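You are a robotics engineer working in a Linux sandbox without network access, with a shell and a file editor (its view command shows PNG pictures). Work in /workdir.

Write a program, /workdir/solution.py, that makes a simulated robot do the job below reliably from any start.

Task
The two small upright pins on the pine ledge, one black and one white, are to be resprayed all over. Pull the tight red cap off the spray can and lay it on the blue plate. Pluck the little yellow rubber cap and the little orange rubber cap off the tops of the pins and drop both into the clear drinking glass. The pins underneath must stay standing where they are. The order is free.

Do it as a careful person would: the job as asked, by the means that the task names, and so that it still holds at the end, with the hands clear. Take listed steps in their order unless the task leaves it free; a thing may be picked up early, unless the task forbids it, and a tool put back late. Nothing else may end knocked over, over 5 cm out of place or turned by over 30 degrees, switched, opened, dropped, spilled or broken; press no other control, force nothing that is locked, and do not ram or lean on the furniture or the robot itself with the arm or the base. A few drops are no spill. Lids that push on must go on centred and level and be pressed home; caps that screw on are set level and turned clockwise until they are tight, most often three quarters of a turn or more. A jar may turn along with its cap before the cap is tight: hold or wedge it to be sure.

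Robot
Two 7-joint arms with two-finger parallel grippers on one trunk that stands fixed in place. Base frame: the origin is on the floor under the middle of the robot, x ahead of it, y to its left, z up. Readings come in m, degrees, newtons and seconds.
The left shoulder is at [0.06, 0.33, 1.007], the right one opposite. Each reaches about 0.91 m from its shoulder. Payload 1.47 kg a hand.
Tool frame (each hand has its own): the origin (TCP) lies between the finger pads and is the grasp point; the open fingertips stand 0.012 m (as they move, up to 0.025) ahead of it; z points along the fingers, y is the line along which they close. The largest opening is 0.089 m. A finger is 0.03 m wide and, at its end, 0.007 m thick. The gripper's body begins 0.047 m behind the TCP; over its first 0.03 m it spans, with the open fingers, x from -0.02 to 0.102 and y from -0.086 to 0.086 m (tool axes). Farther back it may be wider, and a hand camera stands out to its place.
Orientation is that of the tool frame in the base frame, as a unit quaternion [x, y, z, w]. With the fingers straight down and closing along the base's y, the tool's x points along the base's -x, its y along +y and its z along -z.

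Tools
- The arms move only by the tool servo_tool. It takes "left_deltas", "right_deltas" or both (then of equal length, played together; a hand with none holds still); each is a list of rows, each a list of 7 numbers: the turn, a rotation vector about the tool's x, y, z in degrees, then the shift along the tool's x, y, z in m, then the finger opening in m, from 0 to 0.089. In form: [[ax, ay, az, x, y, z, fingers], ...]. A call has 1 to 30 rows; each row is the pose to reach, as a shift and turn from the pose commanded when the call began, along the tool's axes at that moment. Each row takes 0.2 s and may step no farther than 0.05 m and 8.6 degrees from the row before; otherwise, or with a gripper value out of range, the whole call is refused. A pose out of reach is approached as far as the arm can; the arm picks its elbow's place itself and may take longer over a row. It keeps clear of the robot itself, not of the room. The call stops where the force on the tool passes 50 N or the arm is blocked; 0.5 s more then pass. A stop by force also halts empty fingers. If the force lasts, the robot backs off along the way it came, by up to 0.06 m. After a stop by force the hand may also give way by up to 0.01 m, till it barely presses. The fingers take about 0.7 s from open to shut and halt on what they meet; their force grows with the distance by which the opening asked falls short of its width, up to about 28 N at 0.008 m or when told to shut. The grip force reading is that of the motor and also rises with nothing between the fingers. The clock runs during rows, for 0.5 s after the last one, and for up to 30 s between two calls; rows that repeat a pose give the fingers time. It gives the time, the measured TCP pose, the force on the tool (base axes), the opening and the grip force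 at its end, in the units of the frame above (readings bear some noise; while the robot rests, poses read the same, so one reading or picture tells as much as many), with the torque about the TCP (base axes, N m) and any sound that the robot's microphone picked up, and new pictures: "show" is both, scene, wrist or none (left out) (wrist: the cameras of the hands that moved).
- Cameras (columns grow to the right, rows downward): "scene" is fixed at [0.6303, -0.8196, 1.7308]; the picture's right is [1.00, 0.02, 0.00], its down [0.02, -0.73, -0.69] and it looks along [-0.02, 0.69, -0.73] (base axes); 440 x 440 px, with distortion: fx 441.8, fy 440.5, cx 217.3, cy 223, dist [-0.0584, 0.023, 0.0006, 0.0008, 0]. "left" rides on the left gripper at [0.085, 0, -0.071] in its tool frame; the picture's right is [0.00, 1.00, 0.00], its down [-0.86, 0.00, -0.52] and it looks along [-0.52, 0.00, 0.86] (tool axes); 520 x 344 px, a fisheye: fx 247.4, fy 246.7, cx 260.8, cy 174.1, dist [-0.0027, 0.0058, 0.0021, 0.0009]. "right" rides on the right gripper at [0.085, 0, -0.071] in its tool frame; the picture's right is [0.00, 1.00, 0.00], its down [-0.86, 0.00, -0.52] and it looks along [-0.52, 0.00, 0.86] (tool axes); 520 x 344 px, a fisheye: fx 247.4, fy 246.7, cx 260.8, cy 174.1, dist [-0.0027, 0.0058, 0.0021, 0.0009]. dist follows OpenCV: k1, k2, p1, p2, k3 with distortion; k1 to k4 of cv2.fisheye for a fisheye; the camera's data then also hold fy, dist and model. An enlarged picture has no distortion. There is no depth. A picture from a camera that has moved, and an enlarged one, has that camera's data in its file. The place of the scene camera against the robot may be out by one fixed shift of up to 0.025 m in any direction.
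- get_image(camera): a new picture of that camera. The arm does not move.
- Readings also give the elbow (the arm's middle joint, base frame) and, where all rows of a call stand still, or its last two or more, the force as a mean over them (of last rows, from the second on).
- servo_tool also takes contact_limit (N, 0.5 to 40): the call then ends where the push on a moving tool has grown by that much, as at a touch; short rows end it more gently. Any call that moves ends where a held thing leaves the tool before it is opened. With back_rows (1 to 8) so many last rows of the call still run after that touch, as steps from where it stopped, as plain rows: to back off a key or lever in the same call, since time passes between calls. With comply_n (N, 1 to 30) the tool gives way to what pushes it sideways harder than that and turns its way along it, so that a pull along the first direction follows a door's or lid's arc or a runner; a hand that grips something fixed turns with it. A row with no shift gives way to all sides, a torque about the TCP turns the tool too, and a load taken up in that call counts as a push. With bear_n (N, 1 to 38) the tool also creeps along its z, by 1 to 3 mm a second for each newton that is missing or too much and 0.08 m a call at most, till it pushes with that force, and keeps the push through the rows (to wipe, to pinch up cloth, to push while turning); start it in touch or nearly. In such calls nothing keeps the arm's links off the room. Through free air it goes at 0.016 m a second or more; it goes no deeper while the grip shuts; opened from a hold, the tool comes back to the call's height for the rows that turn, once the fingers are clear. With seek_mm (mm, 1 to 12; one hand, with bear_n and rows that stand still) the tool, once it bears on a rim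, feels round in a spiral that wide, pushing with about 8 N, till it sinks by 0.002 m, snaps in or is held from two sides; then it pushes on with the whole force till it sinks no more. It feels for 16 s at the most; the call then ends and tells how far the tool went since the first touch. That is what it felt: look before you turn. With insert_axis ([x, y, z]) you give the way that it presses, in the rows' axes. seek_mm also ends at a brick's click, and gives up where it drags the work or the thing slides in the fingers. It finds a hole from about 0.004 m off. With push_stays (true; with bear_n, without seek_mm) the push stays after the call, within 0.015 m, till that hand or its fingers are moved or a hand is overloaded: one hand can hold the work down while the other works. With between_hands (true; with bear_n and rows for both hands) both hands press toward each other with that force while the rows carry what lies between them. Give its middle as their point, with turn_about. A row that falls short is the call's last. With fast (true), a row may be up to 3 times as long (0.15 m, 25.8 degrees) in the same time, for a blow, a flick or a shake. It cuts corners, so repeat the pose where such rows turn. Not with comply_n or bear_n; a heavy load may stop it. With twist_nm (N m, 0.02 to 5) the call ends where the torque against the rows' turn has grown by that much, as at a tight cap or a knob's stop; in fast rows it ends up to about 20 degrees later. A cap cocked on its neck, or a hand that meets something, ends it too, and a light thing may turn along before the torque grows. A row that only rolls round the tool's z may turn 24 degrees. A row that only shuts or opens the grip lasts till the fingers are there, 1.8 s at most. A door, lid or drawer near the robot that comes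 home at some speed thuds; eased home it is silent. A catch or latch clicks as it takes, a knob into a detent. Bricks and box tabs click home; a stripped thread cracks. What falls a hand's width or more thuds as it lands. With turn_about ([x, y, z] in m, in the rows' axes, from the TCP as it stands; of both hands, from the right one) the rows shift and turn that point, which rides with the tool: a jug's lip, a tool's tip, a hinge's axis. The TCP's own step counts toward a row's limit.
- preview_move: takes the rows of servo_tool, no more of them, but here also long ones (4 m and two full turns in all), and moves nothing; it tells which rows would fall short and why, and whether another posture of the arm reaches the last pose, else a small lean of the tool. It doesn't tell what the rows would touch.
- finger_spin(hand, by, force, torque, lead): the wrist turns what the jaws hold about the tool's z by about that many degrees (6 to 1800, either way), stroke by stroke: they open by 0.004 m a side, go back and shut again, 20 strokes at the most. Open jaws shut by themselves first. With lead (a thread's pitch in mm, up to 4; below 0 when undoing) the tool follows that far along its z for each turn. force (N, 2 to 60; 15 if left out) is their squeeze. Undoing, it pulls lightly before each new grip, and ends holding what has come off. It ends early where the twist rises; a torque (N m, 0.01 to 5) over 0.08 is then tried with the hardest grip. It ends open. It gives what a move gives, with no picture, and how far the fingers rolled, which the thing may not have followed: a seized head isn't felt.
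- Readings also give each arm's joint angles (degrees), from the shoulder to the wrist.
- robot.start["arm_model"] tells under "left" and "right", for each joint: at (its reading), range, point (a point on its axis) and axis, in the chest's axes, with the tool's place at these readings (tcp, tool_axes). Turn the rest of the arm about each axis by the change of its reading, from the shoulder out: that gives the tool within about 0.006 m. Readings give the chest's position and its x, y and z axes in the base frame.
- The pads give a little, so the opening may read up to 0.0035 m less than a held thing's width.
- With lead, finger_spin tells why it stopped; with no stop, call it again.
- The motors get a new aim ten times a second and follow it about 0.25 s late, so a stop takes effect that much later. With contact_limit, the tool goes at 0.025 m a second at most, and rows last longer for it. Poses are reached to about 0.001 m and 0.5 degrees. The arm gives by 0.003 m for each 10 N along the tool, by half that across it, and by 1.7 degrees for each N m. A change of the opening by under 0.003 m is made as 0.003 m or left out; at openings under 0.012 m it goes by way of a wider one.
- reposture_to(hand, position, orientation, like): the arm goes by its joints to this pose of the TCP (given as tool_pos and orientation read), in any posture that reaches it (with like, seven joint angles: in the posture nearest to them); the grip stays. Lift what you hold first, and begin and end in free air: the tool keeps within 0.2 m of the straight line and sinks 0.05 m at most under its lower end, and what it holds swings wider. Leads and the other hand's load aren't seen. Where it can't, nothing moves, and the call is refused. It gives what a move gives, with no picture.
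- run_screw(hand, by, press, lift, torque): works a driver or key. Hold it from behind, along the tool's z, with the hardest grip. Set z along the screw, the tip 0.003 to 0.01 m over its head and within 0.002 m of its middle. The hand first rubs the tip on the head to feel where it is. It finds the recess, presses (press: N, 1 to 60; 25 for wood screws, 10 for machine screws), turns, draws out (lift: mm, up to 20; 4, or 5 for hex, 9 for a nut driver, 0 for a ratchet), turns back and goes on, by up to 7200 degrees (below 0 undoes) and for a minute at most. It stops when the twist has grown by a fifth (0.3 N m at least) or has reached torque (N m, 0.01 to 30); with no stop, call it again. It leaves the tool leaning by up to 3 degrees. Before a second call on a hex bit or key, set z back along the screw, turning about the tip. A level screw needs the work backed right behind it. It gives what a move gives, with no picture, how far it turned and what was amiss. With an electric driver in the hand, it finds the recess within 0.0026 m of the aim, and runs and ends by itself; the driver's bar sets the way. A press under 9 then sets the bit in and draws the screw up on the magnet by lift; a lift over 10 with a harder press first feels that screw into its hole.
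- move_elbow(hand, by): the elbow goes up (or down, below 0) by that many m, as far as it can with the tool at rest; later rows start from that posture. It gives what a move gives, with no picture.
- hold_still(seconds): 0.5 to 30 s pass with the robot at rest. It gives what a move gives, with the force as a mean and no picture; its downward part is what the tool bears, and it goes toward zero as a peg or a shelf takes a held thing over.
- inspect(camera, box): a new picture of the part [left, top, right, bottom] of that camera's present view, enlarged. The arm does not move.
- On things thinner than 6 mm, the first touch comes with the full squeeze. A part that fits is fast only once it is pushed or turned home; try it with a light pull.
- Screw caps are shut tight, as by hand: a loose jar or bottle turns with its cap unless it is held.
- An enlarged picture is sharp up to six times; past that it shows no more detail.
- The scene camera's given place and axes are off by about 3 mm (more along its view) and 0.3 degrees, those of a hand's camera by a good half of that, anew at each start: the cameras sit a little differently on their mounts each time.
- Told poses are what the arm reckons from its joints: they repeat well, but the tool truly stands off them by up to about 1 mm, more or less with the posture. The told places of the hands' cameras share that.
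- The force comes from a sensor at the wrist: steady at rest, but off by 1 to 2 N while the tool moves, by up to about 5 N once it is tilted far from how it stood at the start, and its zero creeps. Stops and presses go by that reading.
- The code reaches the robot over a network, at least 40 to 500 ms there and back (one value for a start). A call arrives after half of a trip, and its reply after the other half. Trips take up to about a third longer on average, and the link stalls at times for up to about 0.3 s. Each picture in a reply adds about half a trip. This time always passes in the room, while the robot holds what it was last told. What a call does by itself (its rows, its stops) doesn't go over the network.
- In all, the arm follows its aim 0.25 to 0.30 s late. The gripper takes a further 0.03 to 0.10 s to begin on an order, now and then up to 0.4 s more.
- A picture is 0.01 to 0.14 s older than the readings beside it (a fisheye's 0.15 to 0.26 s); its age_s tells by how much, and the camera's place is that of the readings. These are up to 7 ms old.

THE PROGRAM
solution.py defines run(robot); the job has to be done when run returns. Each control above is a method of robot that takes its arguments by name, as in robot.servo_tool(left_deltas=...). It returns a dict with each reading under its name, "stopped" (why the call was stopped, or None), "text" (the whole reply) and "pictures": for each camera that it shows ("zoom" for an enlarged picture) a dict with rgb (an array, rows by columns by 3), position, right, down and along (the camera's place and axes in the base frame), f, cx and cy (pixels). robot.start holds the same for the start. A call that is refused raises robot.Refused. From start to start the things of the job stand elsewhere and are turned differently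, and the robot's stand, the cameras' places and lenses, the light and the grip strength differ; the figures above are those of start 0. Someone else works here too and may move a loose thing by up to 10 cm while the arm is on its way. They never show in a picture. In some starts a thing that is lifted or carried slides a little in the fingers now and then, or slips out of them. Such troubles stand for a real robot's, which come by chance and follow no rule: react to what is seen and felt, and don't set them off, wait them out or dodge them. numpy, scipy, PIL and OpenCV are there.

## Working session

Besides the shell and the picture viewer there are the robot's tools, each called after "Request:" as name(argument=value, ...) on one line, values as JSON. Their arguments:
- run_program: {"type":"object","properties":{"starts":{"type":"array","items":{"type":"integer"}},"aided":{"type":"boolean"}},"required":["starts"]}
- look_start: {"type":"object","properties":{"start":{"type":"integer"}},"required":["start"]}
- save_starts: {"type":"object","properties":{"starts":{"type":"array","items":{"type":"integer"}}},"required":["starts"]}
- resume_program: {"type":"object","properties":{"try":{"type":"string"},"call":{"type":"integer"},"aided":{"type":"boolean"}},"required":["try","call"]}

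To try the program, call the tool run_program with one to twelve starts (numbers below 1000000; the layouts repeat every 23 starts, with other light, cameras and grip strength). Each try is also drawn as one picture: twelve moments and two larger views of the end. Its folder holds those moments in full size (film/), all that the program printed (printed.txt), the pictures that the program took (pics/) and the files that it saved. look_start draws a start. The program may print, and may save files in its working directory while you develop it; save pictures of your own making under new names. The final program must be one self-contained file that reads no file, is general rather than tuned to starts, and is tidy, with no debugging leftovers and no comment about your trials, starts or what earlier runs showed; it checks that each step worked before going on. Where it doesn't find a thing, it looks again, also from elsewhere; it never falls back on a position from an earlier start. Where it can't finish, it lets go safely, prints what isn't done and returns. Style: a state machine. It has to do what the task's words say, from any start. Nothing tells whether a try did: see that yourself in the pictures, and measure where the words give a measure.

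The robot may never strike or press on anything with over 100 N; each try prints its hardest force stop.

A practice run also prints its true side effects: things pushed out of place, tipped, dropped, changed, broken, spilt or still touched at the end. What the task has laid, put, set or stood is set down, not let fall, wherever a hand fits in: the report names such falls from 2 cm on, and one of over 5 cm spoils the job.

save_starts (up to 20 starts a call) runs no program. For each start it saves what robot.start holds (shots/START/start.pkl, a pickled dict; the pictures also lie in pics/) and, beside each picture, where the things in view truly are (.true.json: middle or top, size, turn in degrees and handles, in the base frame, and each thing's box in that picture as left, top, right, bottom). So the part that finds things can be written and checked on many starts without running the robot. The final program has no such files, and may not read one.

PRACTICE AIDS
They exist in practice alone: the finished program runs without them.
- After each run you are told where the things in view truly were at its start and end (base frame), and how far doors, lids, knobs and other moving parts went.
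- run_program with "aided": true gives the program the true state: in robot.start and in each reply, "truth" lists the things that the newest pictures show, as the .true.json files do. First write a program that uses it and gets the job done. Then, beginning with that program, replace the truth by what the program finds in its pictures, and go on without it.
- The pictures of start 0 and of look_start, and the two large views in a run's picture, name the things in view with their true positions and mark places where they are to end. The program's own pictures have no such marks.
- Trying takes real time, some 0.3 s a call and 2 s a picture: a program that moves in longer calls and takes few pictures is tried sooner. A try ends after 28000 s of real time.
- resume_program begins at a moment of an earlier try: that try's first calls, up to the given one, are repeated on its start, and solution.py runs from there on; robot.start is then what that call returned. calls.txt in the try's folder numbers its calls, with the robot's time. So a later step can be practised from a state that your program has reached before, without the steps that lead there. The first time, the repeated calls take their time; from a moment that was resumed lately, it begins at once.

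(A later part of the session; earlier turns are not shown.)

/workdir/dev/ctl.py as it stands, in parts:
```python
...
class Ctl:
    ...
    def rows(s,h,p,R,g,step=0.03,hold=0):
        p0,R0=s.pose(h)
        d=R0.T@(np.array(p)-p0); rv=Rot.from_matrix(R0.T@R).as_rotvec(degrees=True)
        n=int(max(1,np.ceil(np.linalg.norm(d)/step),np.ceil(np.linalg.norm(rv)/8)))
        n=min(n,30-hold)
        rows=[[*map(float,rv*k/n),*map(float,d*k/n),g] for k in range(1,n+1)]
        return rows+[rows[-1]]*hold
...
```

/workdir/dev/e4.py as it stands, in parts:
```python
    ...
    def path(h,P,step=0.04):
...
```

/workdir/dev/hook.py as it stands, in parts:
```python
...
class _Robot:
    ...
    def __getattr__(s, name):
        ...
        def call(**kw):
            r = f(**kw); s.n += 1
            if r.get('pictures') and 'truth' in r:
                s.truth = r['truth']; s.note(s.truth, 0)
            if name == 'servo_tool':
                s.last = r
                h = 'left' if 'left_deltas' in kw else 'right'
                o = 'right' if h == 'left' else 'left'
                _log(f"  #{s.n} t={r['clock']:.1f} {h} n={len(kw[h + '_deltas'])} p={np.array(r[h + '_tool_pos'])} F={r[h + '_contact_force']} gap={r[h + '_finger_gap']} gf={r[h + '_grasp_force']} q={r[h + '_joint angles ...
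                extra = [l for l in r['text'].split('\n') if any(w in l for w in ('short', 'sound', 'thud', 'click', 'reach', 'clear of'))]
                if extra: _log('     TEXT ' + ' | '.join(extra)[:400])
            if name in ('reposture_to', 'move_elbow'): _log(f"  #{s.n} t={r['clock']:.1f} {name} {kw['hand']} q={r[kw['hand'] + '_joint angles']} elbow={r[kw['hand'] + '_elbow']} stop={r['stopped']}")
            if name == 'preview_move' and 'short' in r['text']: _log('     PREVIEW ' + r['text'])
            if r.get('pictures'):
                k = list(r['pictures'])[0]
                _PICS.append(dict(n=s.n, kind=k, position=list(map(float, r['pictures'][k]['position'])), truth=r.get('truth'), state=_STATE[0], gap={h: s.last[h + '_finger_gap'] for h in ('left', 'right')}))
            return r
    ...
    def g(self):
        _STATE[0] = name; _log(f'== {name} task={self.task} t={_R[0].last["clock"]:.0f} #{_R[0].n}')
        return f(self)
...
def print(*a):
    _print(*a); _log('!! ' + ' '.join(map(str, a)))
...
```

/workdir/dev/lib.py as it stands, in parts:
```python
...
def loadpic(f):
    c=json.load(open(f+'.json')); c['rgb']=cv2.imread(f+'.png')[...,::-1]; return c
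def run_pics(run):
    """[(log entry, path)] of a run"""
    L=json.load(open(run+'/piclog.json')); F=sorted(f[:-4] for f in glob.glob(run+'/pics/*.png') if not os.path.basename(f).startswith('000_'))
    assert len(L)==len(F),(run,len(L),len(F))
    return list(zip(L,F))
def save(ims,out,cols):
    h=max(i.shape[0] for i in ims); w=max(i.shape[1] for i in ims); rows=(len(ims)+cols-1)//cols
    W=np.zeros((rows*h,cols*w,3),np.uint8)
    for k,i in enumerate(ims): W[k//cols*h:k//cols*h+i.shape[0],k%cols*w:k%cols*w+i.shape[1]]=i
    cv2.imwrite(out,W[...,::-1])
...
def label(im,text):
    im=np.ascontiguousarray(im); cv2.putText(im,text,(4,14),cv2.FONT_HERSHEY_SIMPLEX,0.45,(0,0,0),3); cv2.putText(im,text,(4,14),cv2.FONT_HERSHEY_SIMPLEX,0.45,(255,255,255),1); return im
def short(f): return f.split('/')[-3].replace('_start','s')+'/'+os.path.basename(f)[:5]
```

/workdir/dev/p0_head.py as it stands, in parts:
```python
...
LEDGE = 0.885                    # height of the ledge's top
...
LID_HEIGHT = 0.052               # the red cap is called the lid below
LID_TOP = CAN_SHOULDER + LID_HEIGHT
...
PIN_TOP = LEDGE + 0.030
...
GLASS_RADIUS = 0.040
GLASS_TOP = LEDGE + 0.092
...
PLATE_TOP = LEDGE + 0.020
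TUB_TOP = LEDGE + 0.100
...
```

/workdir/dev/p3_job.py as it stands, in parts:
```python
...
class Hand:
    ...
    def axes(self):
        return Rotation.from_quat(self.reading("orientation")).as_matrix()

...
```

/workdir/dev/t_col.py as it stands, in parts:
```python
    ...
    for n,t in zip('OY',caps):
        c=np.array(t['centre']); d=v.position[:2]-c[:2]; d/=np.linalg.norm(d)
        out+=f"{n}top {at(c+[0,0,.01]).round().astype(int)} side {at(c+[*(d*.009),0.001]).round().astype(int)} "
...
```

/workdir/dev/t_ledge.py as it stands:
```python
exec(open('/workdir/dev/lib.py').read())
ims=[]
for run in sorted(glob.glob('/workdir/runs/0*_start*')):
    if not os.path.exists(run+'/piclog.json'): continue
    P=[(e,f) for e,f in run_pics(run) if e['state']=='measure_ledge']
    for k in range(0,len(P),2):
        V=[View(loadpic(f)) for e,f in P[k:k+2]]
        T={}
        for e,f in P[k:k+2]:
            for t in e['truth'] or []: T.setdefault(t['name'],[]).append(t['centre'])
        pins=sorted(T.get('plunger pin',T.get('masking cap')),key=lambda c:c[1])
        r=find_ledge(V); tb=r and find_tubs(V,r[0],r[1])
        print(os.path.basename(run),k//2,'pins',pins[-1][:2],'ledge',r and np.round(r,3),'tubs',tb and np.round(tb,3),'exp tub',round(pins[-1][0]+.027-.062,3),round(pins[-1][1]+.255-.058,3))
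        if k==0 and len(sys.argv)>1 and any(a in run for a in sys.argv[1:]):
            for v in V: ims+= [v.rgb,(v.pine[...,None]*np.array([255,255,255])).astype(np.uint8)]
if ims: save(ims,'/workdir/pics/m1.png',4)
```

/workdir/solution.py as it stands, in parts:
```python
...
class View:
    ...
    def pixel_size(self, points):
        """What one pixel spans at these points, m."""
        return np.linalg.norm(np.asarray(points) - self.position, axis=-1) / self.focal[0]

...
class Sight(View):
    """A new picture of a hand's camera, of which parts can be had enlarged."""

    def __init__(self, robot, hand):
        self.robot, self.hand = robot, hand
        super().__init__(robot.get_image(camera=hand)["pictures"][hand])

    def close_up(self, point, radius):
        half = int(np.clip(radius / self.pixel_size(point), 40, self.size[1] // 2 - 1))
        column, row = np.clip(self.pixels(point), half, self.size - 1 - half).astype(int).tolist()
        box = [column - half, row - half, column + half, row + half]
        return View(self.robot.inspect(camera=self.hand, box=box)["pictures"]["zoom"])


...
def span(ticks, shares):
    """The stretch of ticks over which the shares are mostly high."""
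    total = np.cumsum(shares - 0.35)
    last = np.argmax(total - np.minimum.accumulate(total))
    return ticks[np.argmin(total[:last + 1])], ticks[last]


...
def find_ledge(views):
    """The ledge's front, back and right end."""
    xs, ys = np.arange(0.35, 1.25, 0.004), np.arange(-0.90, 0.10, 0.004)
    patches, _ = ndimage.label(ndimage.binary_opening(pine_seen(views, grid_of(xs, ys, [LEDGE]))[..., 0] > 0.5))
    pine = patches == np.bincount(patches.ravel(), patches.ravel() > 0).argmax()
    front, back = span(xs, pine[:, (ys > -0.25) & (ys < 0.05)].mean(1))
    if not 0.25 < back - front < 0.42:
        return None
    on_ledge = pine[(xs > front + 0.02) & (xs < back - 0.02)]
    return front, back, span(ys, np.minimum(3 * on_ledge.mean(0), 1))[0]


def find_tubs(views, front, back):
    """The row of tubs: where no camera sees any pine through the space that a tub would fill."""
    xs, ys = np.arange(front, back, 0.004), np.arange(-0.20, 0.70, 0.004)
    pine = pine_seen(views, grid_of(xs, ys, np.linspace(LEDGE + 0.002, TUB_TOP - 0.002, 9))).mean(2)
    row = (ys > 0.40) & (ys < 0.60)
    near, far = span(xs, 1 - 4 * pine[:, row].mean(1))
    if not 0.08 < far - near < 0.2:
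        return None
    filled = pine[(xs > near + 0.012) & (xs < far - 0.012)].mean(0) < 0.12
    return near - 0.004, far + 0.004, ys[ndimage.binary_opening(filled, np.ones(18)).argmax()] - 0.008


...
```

View /workdir/pics/m1.png

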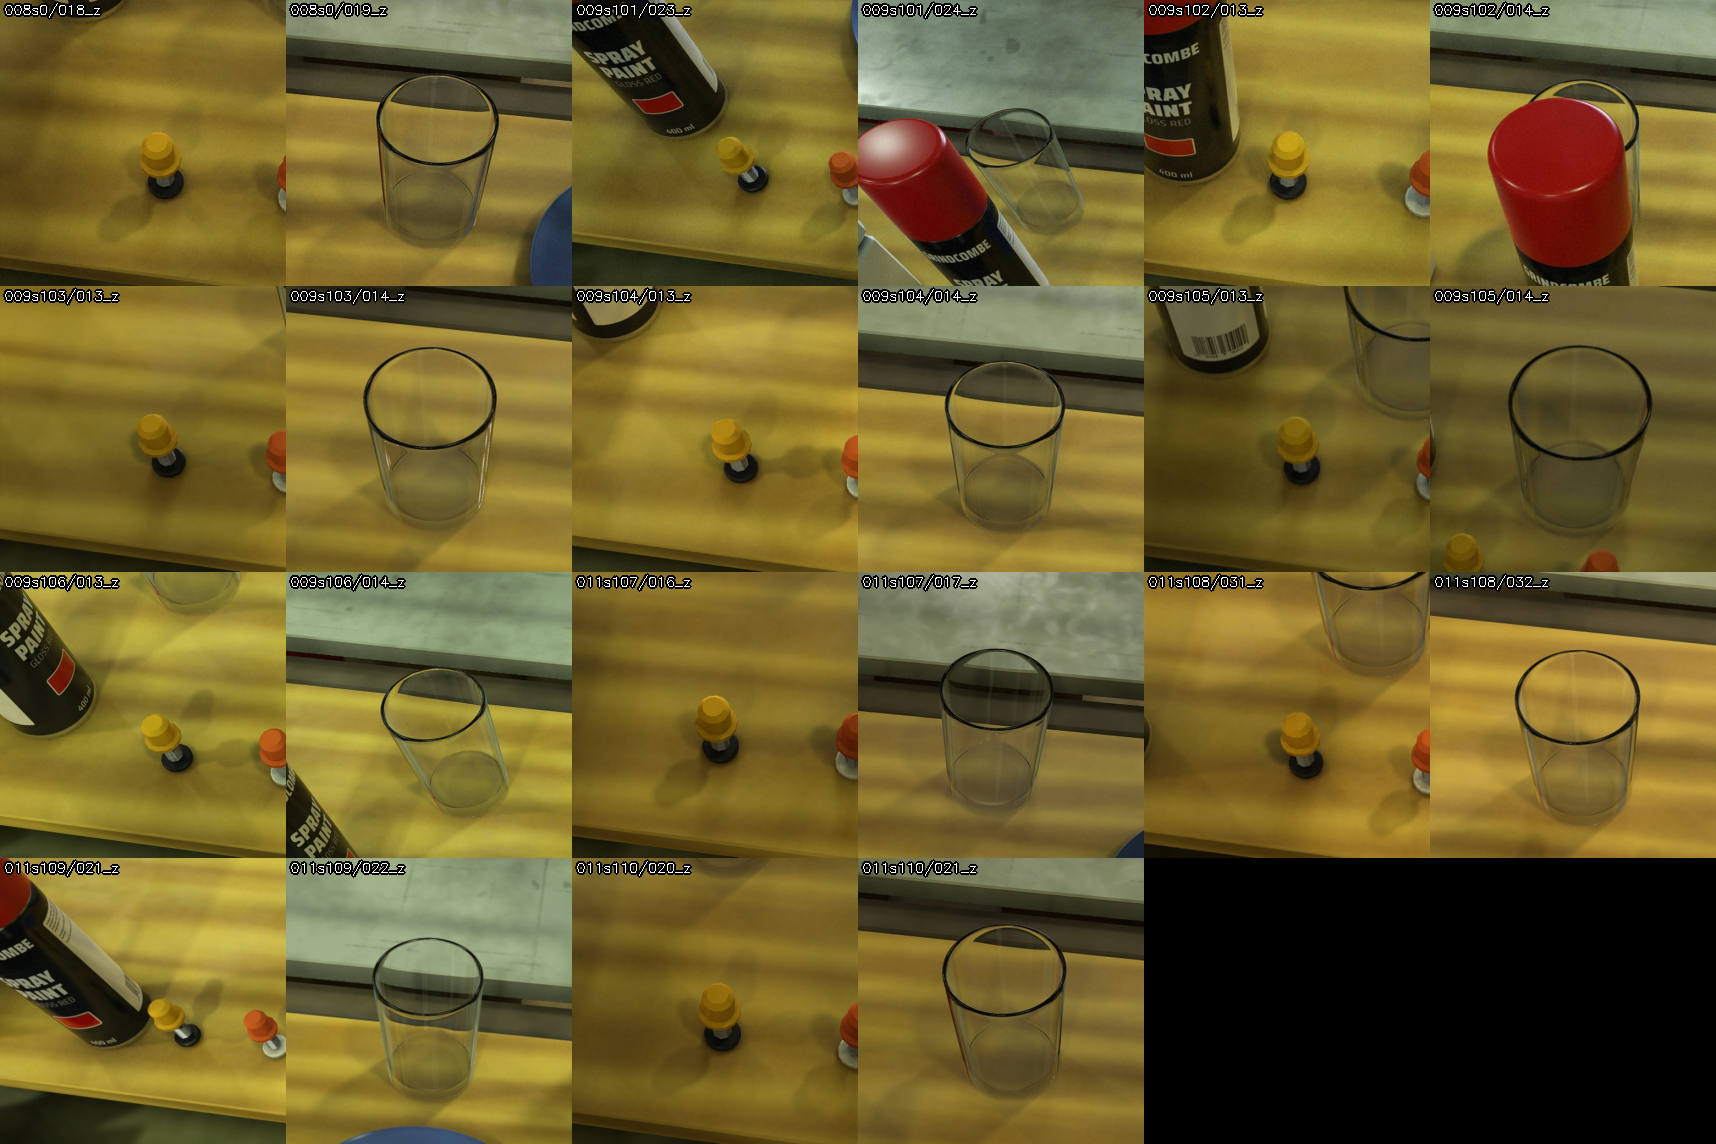

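```bash
cd /workdir; cat > dev/p2_see.py <<'E'
# ---------------------------------------------------------------- seeing

def ramp(values, low, high):
    """0 at low, 1 at high, evenly between."""
    return np.clip((values - low) / (high - low), 0, 1).astype(np.float32)


def grid_of(*ticks):
    return np.stack(np.meshgrid(*ticks, indexing="ij"), -1)


class View:
    """A picture, its camera, and for each colour how surely each pixel shows it."""

    def __init__(self, picture):
        rgb = np.asarray(picture["rgb"])
        self.size = np.array(rgb.shape[1::-1])
        self.position = np.array(picture["position"], float)
        self.axes = np.array([picture["right"], picture["down"], picture["along"]], float)
        self.focal = np.array([picture["f"], picture.get("fy", picture["f"])], float)
        self.centre = np.array([picture["cx"], picture["cy"]], float)
        self.bend = [*picture["dist"][::-1], 1] if picture.get("model") == "fisheye" else None

        soft = cv2.GaussianBlur(rgb.astype(np.float32) / 255, (0, 0), 0.7)
        red, green, blue = cv2.split(soft)
        hue, saturation, value = cv2.split(cv2.cvtColor(soft, cv2.COLOR_RGB2HSV))
        hue, chroma = (hue + 60) % 360 - 60, saturation * value
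        wood = (hue > 30) & (hue < 60) & (saturation > 0.35)
        wood = wood & (chroma >= np.median(chroma[wood])) if wood.any() else ~wood
        wood_hue, wood_saturation, wood_chroma = (np.median(part[wood]) for part in (hue, saturation, chroma))
        like_wood = ramp(np.abs(hue - wood_hue), 15, 9)
        vivid = ramp(chroma / wood_chroma, 0.12, 0.3)

        self.light = np.log(0.5 * (red + green) + 0.04)
        self.pine = like_wood * vivid * ramp(saturation / wood_saturation, 0.55, 0.85)
        self.lit_pine = self.pine * ramp(chroma / wood_chroma, 0.35, 0.6)
        self.colours = {
            "red": vivid * ramp(saturation, 0.3, 0.55) * ramp(hue / wood_hue, 0.6, 0.3),
            "orange": vivid * ramp(saturation, 0.4, 0.6) * ramp(hue / wood_hue, 0.82, 0.52) * ramp(hue, 3, 10),
            "yellow": vivid * like_wood * ramp((1 - saturation) / (1 - wood_saturation), 0.9, 0.5),
            "blue": ramp((blue - red) / (value + 0.04), 0.1, 0.3) * ramp(blue - green, -0.01, 0.02),
            "no pine": 1 - self.pine}

    def pixels(self, points):
        seen = (np.asarray(points, float) - self.position) @ self.axes.T
        aside = np.hypot(seen[..., 0], seen[..., 1]) + 1e-12
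        angle = np.minimum(np.arctan2(aside, seen[..., 2]), 1.5)
        radius = np.tan(angle) if self.bend is None else angle * np.polyval(self.bend, angle ** 2)
        return self.centre + self.focal * seen[..., :2] * (radius / aside)[..., None]

    def sample(self, image, points):
        """The image's values where the points appear; not a number outside the picture."""
        pixels = np.moveaxis(self.pixels(points)[..., ::-1], -1, 0)
        return ndimage.map_coordinates(image, pixels, order=1, cval=np.nan)

    def pixel_size(self, points):
        """What one pixel spans at these points, m."""
        return np.linalg.norm(np.asarray(points) - self.position, axis=-1) / self.focal[0]


class Sight(View):
    """A new picture of a hand's camera, of which parts can be had enlarged."""

    def __init__(self, robot, hand):
        self.robot, self.hand = robot, hand
        super().__init__(robot.get_image(camera=hand)["pictures"][hand])

    def close_up(self, point, radius):
        half = int(np.clip(radius / self.pixel_size(point), 40, self.size[1] // 2 - 1))
        column, row = np.clip(self.pixels(point), half, self.size - 1 - half).astype(int).tolist()
        box = [column - half, row - half, column + half, row + half]
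        return View(self.robot.inspect(camera=self.hand, box=box)["pictures"]["zoom"])


def span(ticks, shares):
    """The stretch of ticks over which the shares are mostly high."""
    total = np.cumsum(shares - 0.4)
    last = np.argmax(total - np.minimum.accumulate(total))
    return ticks[np.argmin(total[:last + 1])], ticks[last]


def pine_seen(views, points):
    return np.max([np.nan_to_num(view.sample(view.lit_pine, points)) for view in views], 0)


def find_ledge(views):
    """The ledge's front, back and right end."""
    xs, ys = np.arange(0.35, 1.25, 0.004), np.arange(-0.90, 0.10, 0.004)
    seen = ndimage.binary_opening(pine_seen(views, grid_of(xs, ys, [LEDGE]))[..., 0] > 0.5, np.ones((3, 3)))
    patches, _ = ndimage.label(seen)
    pine = patches == np.bincount(patches.ravel(), patches.ravel() > 0).argmax()
    front, back = span(xs, np.minimum(2 * pine[:, (ys > -0.35) & (ys < 0.05)].mean(1), 1))
    if not 0.25 < back - front < 0.42:
        return None
    on_ledge = pine[(xs > front + 0.02) & (xs < back - 0.02)]
    return front, back, span(ys, np.minimum(3 * on_ledge.mean(0), 1))[0]


def find_tubs(views, front, back):
    """The row of tubs: where no camera sees any pine through the space that a tub would fill."""
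    xs, ys = np.arange(front, back, 0.004), np.arange(-0.20, 0.60, 0.004)
    pine = pine_seen(views, grid_of(xs, ys, np.linspace(LEDGE + 0.002, TUB_TOP - 0.002, 9))).mean(2)
    near, far = span(xs, 1 - 4 * pine[:, ys > 0.40].mean(1))
    if not 0.08 < far - near < 0.2:
        return None
    clear = ndimage.binary_opening(pine[(xs > near + 0.012) & (xs < far - 0.012)].mean(0) > 0.12, np.ones(3))
    end = np.max(ys[clear & (ys < 0.45)], initial=ys[0])
    return near - 0.004, far + 0.004, end - 0.004


class Outline:
    """A round thing of one colour: its radii at foot and head, its height, and its axis."""

    def __init__(self, colour, foot, head, height, axis=(0, 0, 1), sides=4, top=True):
        self.colour, self.axis = colour, np.array(axis, float)
        self.radii, self.half = (foot, head), height / 2
        self.arcs = [(-1, np.linspace(-1, 1, 14))] + top * [(1, np.linspace(-1, 1, 14))]
        self.sides = np.linspace(-1, 1, sides + 2)[1:-1]

    def points(self, eye, middles, grow):
        """Points on the outline as seen from the eye, for the thing at each middle and swollen by grow."""
        height = (eye - middles) @ self.axis
        facing = eye - middles - height[:, None] * self.axis
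        away = np.linalg.norm(facing, axis=1, keepdims=True) + 1e-9
        facing = facing / away
        graze = np.arccos(np.minimum(np.mean(self.radii) / away, 1))
        levels = [self.sides, self.sides]
        angles = [graze + 0 * self.sides, -graze + 0 * self.sides]
        for end, spread in self.arcs:
            face_shows = (end * height > self.half)[:, None]
            levels.append(np.full(len(spread), end))
            angles.append(np.where(face_shows, np.pi + (np.pi - graze) * spread, graze * spread))
        levels, angles, grow = np.concatenate(levels), np.hstack(angles)[..., None], grow[:, None, None]
        outward = np.cos(angles) * facing[:, None] + np.sin(angles) * np.cross(self.axis, facing)[:, None]
        radii = np.interp(levels, [-1, 1], self.radii)[:, None]
        return middles[:, None] + (radii + grow) * outward + (self.half + 0.4 * grow) * levels[:, None] * self.axis

    def score(self, view, middles, step):
        """The share of the outline that has the colour just within it and not just outside."""
        margin = np.maximum(1.3 * view.pixel_size(middles), max(step, 0.0012))
        within, outside = (view.sample(view.colours[self.colour], self.points(view.position, middles, grow))
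                           for grow in (-margin, margin))
        return np.nan_to_num(within - outside).mean(1)


class Rim:
    """The glass's rim: a thin dark ring."""

    turns = np.radians(np.arange(0, 360, 10))
    ring = np.c_[np.cos(turns), np.sin(turns), 0 * turns]

    def score(self, view, middles, step):
        margin = np.maximum(2.2 * view.pixel_size(middles), 0.0035)[:, None, None]
        within, on, outside = (view.sample(view.light, middles[:, None] + (GLASS_RADIUS - 0.001 + grow) * self.ring)
                               for grow in (-margin, 0, margin))
        darker = np.nan_to_num(np.minimum(within, outside) - on)
        return np.tanh(darker / 0.2).clip(-0.3).mean(1)


Find = collections.namedtuple("Find", "score middle")


def search(view, shape, middles, step, count=1):
    """The best places for a shape, apart from one another, each refined on ever finer grids."""
    scores = np.concatenate([shape.score(view, part, step) for part in np.array_split(middles, 8)])
    finds = []
    for _ in range(count):
        middle, fine = middles[scores.argmax()], step
        scores[np.linalg.norm(middles - middle, axis=1) < 0.025] = -1
        while fine > 0.0004:
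            fine /= 3
            near = middle + fine * grid_of(range(-4, 5), range(-4, 5), [0]).reshape(-1, 3)
            values = shape.score(view, near, fine)
            middle = near[values.argmax()]
        finds.append(Find(values.max(), middle))
    return sorted(finds, key=lambda find: -find.score)


def observe(room, sight, wanted):
    return set()


E
python3 dev/t_ledge.py | cut -c1-150
cat > dev/t_see.py <<'E'
exec(open('/workdir/dev/lib.py').read())
import pickle
def ledge_of(f):
    run=os.path.dirname(os.path.dirname(f))
    l=[x for x in open(run+'/log.txt') if x.startswith('ledge ')][-1].split()
    return [float(x) for x in l[1:4]]
def truths(run):
    """last known truth per picture"""
    known={}; out=[]
    for e,f in run_pics(run):
        by={}
        for t in e['truth'] or []: by.setdefault(t['name'],[]).append(t)
        known=dict(known); known.update(by); out.append((e,f,known,by))
    return out
SH={'plate':(Outline('blue',0.099,0.099,0.001,sides=0),PLATE_TOP-0.001,0.012,'side plate'),
    'lid':(Outline('red',0.033,0.032,LID_HEIGHT),LID_TOP-LID_HEIGHT/2,0.006,'lid'),
    'can':(Outline('no pine',0.033,0.033,0.147,sides=8,top=False),LEDGE+0.0735,0.005,'spray can'),
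    'glass':(Rim(),GLASS_TOP-0.001,0.003,'tumbler'),
    'orange':(Outline('orange',0.012,0.0085,0.02,sides=2),PIN_TOP+0.01,0.003,'masking cap'),
    'yellow':(Outline('yellow',0.012,0.0085,0.02,sides=2),PIN_TOP+0.01,0.003,'masking cap')}
if __name__=='__main__':
  for what in sys.argv[1].split(','):
    shape,z,step,name=SH[what]; rows=[]
    t0=time.time()
    for run in sorted(glob.glob('/workdir/runs/0*_start*')):
        if not os.path.exists(run+'/piclog.json'): continue
        last=None; ys=None
        for e,f,known,by in truths(run):
            if name=='masking cap' and ys is None and len(known.get(name,[]))==2: ys=sorted(t['centre'][1] for t in known[name])
            if e['kind']=='zoom' or e['state']=='measure_ledge' or name not in known: continue
            key=(e['state'],tuple(np.round(e['position'],2)),str(known[name]))
            if key==last: continue
            last=key
            c=known[name][0]['centre']; zz=z
            if name=='masking cap':
                if ys is None: continue
                cs=[t['centre'] for t in known[name] if abs(t['centre'][1]-ys[what=='yellow'])<0.004 and abs(t['centre'][2]-0.925)<0.003]
                if not cs: continue
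                c=cs[0]
            if what=='lid':
                if e['state']=='lay_lid': continue
                zz=c[2]
            v=View(loadpic(f)); c=np.array(c)
            r=np.arange(-0.12,0.12,step)+0.37*step
            F=search(v,shape,np.array([*c[:2],zz])+grid_of(r,r,[0]).reshape(-1,3),step,3)
            good=[x for x in F if np.linalg.norm(x.middle[:2]-c[:2])<0.012]; bad=[x for x in F if np.linalg.norm(x.middle[:2]-c[:2])>=0.012]
            rows.append((e['state'],short(f),f,good[0].score if good else 0,(good[0].middle[:2]-c[:2])*1000 if good else np.full(2,np.nan),bad[0].score if bad else 0,bad[0].middle if bad else None,np.linalg.norm(v.position-[*c[:2],zz])))
    pickle.dump(rows,open(f'/workdir/pics/{what}.pkl','wb'))
    print('==',what,len(rows),'pics',round((time.time()-t0)/len(rows),2),'s each')
    for st in sorted({r[0] for r in rows}):
        R=[r for r in rows if r[0]==st]; g=np.array([r[3] for r in R]); b=np.array([r[5] for r in R]); er=np.array([np.linalg.norm(r[4]) for r in R if r[3]>0.3])
        print(f'  {st:10s} n={len(R):3d} good q0/10/50={np.percentile(g,[0,10,50]).round(2)} bad q50/90/100={np.percentile(b,[50,90,100]).round(2)} err50/90/max={np.percentile(er,[50,90,100]).round(1) if len(er) else None} worst {R[g.argmin()][1]} {R[b.argmax()][1]}')
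E
(python3 dev/t_see.py plate,lid,can > pics/a.txt 2>&1 &  python3 dev/t_see.py glass,orange,yellow > pics/b.txt 2>&1; wait); cat pics/a.txt pics/b.txt
```

```text
008_start0 0 pins [0.72, -0.126] ledge [ 0.65   0.998 -0.476] tubs [0.682 0.81  0.068] exp tub 0.685 0.071
009_start101 0 pins [0.57, 0.028] ledge [ 0.506  0.838 -0.38 ] tubs [0.522 0.666 0.216] exp tub 0.535 0.225
009_start101 1 pins [0.57, 0.028] ledge [ 0.502  0.838 -0.38 ] tubs [0.526 0.67  0.22 ] exp tub 0.535 0.225
009_start101 2 pins [0.57, 0.028] ledge [ 0.506  0.838 -0.38 ] tubs [0.502 0.666 0.224] exp tub 0.535 0.225
009_start102 0 pins [0.72, -0.19] ledge [ 0.646  0.998 -0.536] tubs [0.678 0.814 0.004] exp tub 0.685 0.007
009_start103 0 pins [0.72, -0.06] ledge [ 0.65   0.994 -0.532] tubs [0.678 0.814 0.14 ] exp tub 0.685 0.137
009_start104 0 pins [0.77, -0.074] ledge [ 0.694  1.042 -0.536] tubs [0.726 0.866 0.12 ] exp tub 0.735 0.123
009_start105 0 pins [0.72, -0.143] ledge [ 0.646  0.994 -0.536] tubs [0.678 0.814 0.052] exp tub 0.685 0.054
009_start106 0 pins [0.72, 0.003] ledge [ 0.646  0.99  -0.484] tubs [0.678 0.814 0.192] exp tub 0.685 0.2
011_start101 0 pins [0.57, 0.028] ledge [ 0.506  0.838 -0.38 ] tubs [0.526 0.666 0.216] exp tub 0.535 0.225
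011_start101 1 pins [0.57, 0.028] ledge [ 0.502  0.838 -0.38 ] tubs [0.526 0.67  0.216] exp tub 0.535 0.225
011_start101 2 pins [0.57, 0.028] ledge [ 0.506  0.838 -0.38 ] tubs [0.526 0.666 0.216] exp tub 0.535 0.225
011_start103 0 pins [0.72, -0.06] ledge [ 0.65   0.998 -0.532] tubs [0.682 0.814 0.148] exp tub 0.685 0.137
011_start107 0 pins [0.67, -0.146] ledge [ 0.598  0.946 -0.488] tubs [0.638 0.762 0.072] exp tub 0.635 0.051
011_start108 0 pins [0.72, -0.114] ledge None tubs None exp tub 0.685 0.083
011_start108 1 pins [0.72, -0.114] ledge None tubs None exp tub 0.685 0.083
011_start108 2 pins [0.72, -0.114] ledge [ 0.646  0.998 -0.532] tubs [0.682 0.81  0.076] exp tub 0.685 0.083
011_start109 0 pins [0.57, 0.108] ledge [ 0.506  0.846 -0.372] tubs [0.526 0.666 0.304] exp tub 0.535 0.305
011_start110 0 pins [0.72, -0.156] ledge [ 0.65   1.002 -0.536] tubs [0.686 0.818 0.064] exp tub 0.685 0.041
== plate 362 pics 0.03 s each
  carry_can  n= 44 good q0/10/50=[0.   0.33 0.54] bad q50/90/100=[0.   0.14 0.76] err50/90/max=[ 5.1  9.7 11.7] worst 009s106/118_l 009s106/118_l
  drop_cap   n= 23 good q0/10/50=[0.   0.   0.28] bad q50/90/100=[0.05 0.17 0.2 ] err50/90/max=[2.7 6.2 6.3] worst 009s101/038_r 009s103/027_r
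  hold_can   n= 46 good q0/10/50=[0.   0.34 0.53] bad q50/90/100=[0.   0.17 0.79] err50/90/max=[4.9 7.7 9.5] worst 009s102/077_l 009s106/073_l
  lay_lid    n= 10 good q0/10/50=[0.   0.   0.75] bad q50/90/100=[0.57 0.59 0.61] err50/90/max=[1.4 2.  2.5] worst 008s0/093_r 011s103/111_r
  pluck_cap  n= 50 good q0/10/50=[0.   0.4  0.68] bad q50/90/100=[0.   0.   0.14] err50/90/max=[2.5 5.3 6.5] worst 009s103/039_r 011s110/051_r
  pull_lid   n= 37 good q0/10/50=[0.   0.   0.57] bad q50/90/100=[0.   0.   0.29] err50/90/max=[3.8 5.2 5.4] worst 009s102/083_r 008s0/081_r
  survey     n=152 good q0/10/50=[0.   0.46 0.71] bad q50/90/100=[0.   0.   0.79] err50/90/max=[ 3.8  7.4 10.9] worst 009s102/106_l 009s102/106_l
== lid 351 pics 0.04 s each
  carry_can  n= 44 good q0/10/50=[0.31 0.41 0.68] bad q50/90/100=[0.19 0.42 0.63] err50/90/max=[ 2.6  6.3 11. ] worst 009s103/208_l 009s106/118_l
  drop_cap   n= 23 good q0/10/50=[0. 0. 0.] bad q50/90/100=[0.12 0.23 0.4 ] err50/90/max=[3.4 6.8 6.8] worst 009s101/038_r 011s103/036_r
  hold_can   n= 46 good q0/10/50=[0.   0.11 0.41] bad q50/90/100=[0.08 0.26 0.31] err50/90/max=[2.  7.9 8.6] worst 009s103/074_l 009s106/073_l
  pluck_cap  n= 50 good q0/10/50=[0. 0. 0.] bad q50/90/100=[0.   0.08 0.27] err50/90/max=[0.7 0.7 0.7] worst 008s0/025_r 011s108/061_r
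  pull_lid   n= 37 good q0/10/50=[0.43 0.48 0.6 ] bad q50/90/100=[0.14 0.51 0.58] err50/90/max=[2.7 5.  5.4] worst 009s102/085_r 009s103/085_r
  survey     n=151 good q0/10/50=[0.   0.   0.74] bad q50/90/100=[0.36 0.64 0.77] err50/90/max=[ 4.6  7.9 11.3] worst 008s0/111_l 009s105/095_l
== can 362 pics 0.04 s each
  carry_can  n= 44 good q0/10/50=[0.   0.   0.37] bad q50/90/100=[0.34 0.63 1.  ] err50/90/max=[ 5.7  9.4 11.5] worst 009s103/119_l 011s108/086_l
  drop_cap   n= 23 good q0/10/50=[0.   0.   0.29] bad q50/90/100=[0.28 0.46 0.47] err50/90/max=[8.  9.3 9.6] worst 009s101/038_r 009s101/083_r
  hold_can   n= 46 good q0/10/50=[0.   0.   0.35] bad q50/90/100=[0.27 0.48 0.5 ] err50/90/max=[ 5.7  7.6 11.8] worst 008s0/072_l 011s107/224_l
  lay_lid    n= 10 good q0/10/50=[0. 0. 0.] bad q50/90/100=[0.12 0.15 0.15] err50/90/max=[3.1 3.7 3.9] worst 009s102/093_r 009s101/110_r
  pluck_cap  n= 50 good q0/10/50=[0.   0.   0.38] bad q50/90/100=[0.27 0.4  0.62] err50/90/max=[5.1 7.4 9.5] worst 011s103/026_r 009s106/038_r
  pull_lid   n= 37 good q0/10/50=[0. 0. 0.] bad q50/90/100=[0.43 0.66 0.88] err50/90/max=[ 7.9 10.7 11.3] worst 008s0/081_r 011s101/093_r
  survey     n=152 good q0/10/50=[0.   0.   0.31] bad q50/90/100=[0.46 0.65 0.82] err50/90/max=[ 8.2 11.4 11.9] worst 008s0/111_l 009s103/174_r
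== glass 362 pics 0.06 s each
  carry_can  n= 44 good q0/10/50=[0.   0.   0.31] bad q50/90/100=[0.06 0.15 0.19] err50/90/max=[2.6 5.4 5.9] worst 009s103/058_l 011s108/270_l
  drop_cap   n= 23 good q0/10/50=[0.   0.   0.35] bad q50/90/100=[0.17 0.21 0.22] err50/90/max=[2.7 5.6 6.5] worst 008s0/034_r 011s107/032_r
  hold_can   n= 46 good q0/10/50=[0.   0.   0.07] bad q50/90/100=[0.09 0.13 0.17] err50/90/max=[2.4 5.3 6.1] worst 009s101/096_l 011s107/246_l
  lay_lid    n= 10 good q0/10/50=[0. 0. 0.] bad q50/90/100=[0.09 0.11 0.11] err50/90/max=[5.2 5.2 5.2] worst 009s102/093_r 011s110/179_r
  pluck_cap  n= 50 good q0/10/50=[0.   0.   0.12] bad q50/90/100=[0.1  0.13 0.24] err50/90/max=[3.  7.7 9.1] worst 008s0/028_r 011s107/088_r
  pull_lid   n= 37 good q0/10/50=[0.   0.41 0.57] bad q50/90/100=[0.07 0.16 0.2 ] err50/90/max=[4.1 6.4 7. ] worst 011s109/053_r 011s110/170_r
  survey     n=152 good q0/10/50=[0.08 0.16 0.41] bad q50/90/100=[0.06 0.12 0.26] err50/90/max=[3.3 6.  7.8] worst 009s102/012_r 009s102/143_r
== orange 45 pics 0.07 s each
  carry_can  n=  2 good q0/10/50=[0.81 0.81 0.82] bad q50/90/100=[0.22 0.24 0.24] err50/90/max=[2.4 2.5 2.5] worst 009s102/017_l 009s102/017_l
  hold_can   n=  2 good q0/10/50=[0.69 0.69 0.71] bad q50/90/100=[0.24 0.26 0.27] err50/90/max=[4.9 4.9 4.9] worst 011s109/047_l 011s109/044_l
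  pluck_cap  n= 24 good q0/10/50=[0.7  0.8  0.84] bad q50/90/100=[0.02 0.06 0.13] err50/90/max=[2.2 3.8 4.4] worst 011s108/037_r 009s106/020_r
  pull_lid   n=  2 good q0/10/50=[0.   0.08 0.4 ] bad q50/90/100=[0. 0. 0.] err50/90/max=[1.3 1.3 1.3] worst 011s109/055_r 011s109/053_r
  survey     n= 15 good q0/10/50=[0.78 0.79 0.85] bad q50/90/100=[0.   0.16 0.22] err50/90/max=[2.5 4.7 5.6] worst 011s109/020_r 011s109/071_r
== yellow 93 pics 0.07 s each
  carry_can  n=  2 good q0/10/50=[0.7  0.7  0.71] bad q50/90/100=[0.17 0.19 0.2 ] err50/90/max=[2.  2.3 2.4] worst 009s102/019_l 009s102/019_l
  drop_cap   n= 12 good q0/10/50=[0. 0. 0.] bad q50/90/100=[0.06 0.15 0.15] err50/90/max=None worst 008s0/034_r 009s104/027_r
  hold_can   n=  2 good q0/10/50=[0.65 0.65 0.66] bad q50/90/100=[0.25 0.27 0.28] err50/90/max=[3.5 3.5 3.5] worst 011s109/047_l 011s109/044_l
  pluck_cap  n= 48 good q0/10/50=[0.51 0.59 0.67] bad q50/90/100=[0.15 0.21 0.26] err50/90/max=[2.4 4.5 6.5] worst 011s108/063_r 009s106/020_r
  pull_lid   n=  2 good q0/10/50=[0.54 0.55 0.58] bad q50/90/100=[0.14 0.21 0.23] err50/90/max=[2.  2.4 2.5] worst 011s109/053_r 011s109/053_r
  survey     n= 27 good q0/10/50=[0.   0.59 0.69] bad q50/90/100=[0.19 0.23 0.26] err50/90/max=[3.1 6.2 7.6] worst 011s108/029_r 011s108/055_r
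```

```bash
cd /workdir; cat > dev/show.py <<'E'
__name__='x'
exec(open('/workdir/dev/t_see.py').read())
def find(s):
    run,n=s.split('/'); r,st=run.split('s')
    for e,f,known,by in truths(f'/workdir/runs/{r}_start{st}'):
        if os.path.basename(f).startswith(n): return e,f,known
def draw(im,v,pts,col,k):
    for p in v.pixels(pts).reshape(-1,2):
        if np.isfinite(p).all() and np.abs(p).max()<3000: cv2.circle(im,tuple(np.round((p+0.5)*k-0.5).astype(int)),1,col,-1)
def show(what,s,half=None):
    shape,z,step,name=SH[what]; e,f,known=find(s); v=View(loadpic(f)); c=np.array(known[name][0]['centre'])
    if what!='lid': c[2]=z
    r=np.arange(-0.12,0.12,step)+0.37*step
    F=search(v,shape,c+grid_of(r,r,[0]).reshape(-1,3),step,1)[0]
    ev=v.colours[shape.colour] if what!='glass' else ramp(v.light,-3,0)
    out=[]
    p=v.pixels(c); h=int(np.clip({'plate':.14,'can':.11,'lid':.07,'glass':.07}.get(what,.03)/v.pixel_size(c),30,170)); p=np.clip(p,h,v.size-h).astype(int); k=340/(2*h)
    for im in (loadpic(f)['rgb'],np.repeat((ev*255).astype(np.uint8)[...,None],3,2)):
        im=cv2.resize(np.ascontiguousarray(im),None,fx=k,fy=k,interpolation=cv2.INTER_CUBIC)
        for m,col in ((c,(0,255,0)),(F.middle,(255,0,255))):
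            draw(im,v,shape.points(v.position,m[None],np.zeros(1)) if what!='glass' else m+0.039*shape.ring,col,k)
        a=((p-h)*k).astype(int); out.append(label(im[a[1]:a[1]+340,a[0]:a[0]+340],f'{s} {F.score:.2f} {((F.middle-c)[:2]*1000).round(0)}'))
    return out
ims=[]
for a in sys.argv[1:]:
    what,s=a.split(':'); ims+=show(what,s)
save(ims,'/workdir/pics/m1.png',6)
E
python3 dev/show.py plate:009s106/118 plate:009s102/106 plate:008s0/093 can:009s103/119 can:011s108/086 can:008s0/072 can:009s103/174 can:011s107/224 can:008s0/111 lid:009s103/085 lid:009s105/095 lid:009s106/073
```

```text
(no output)
```

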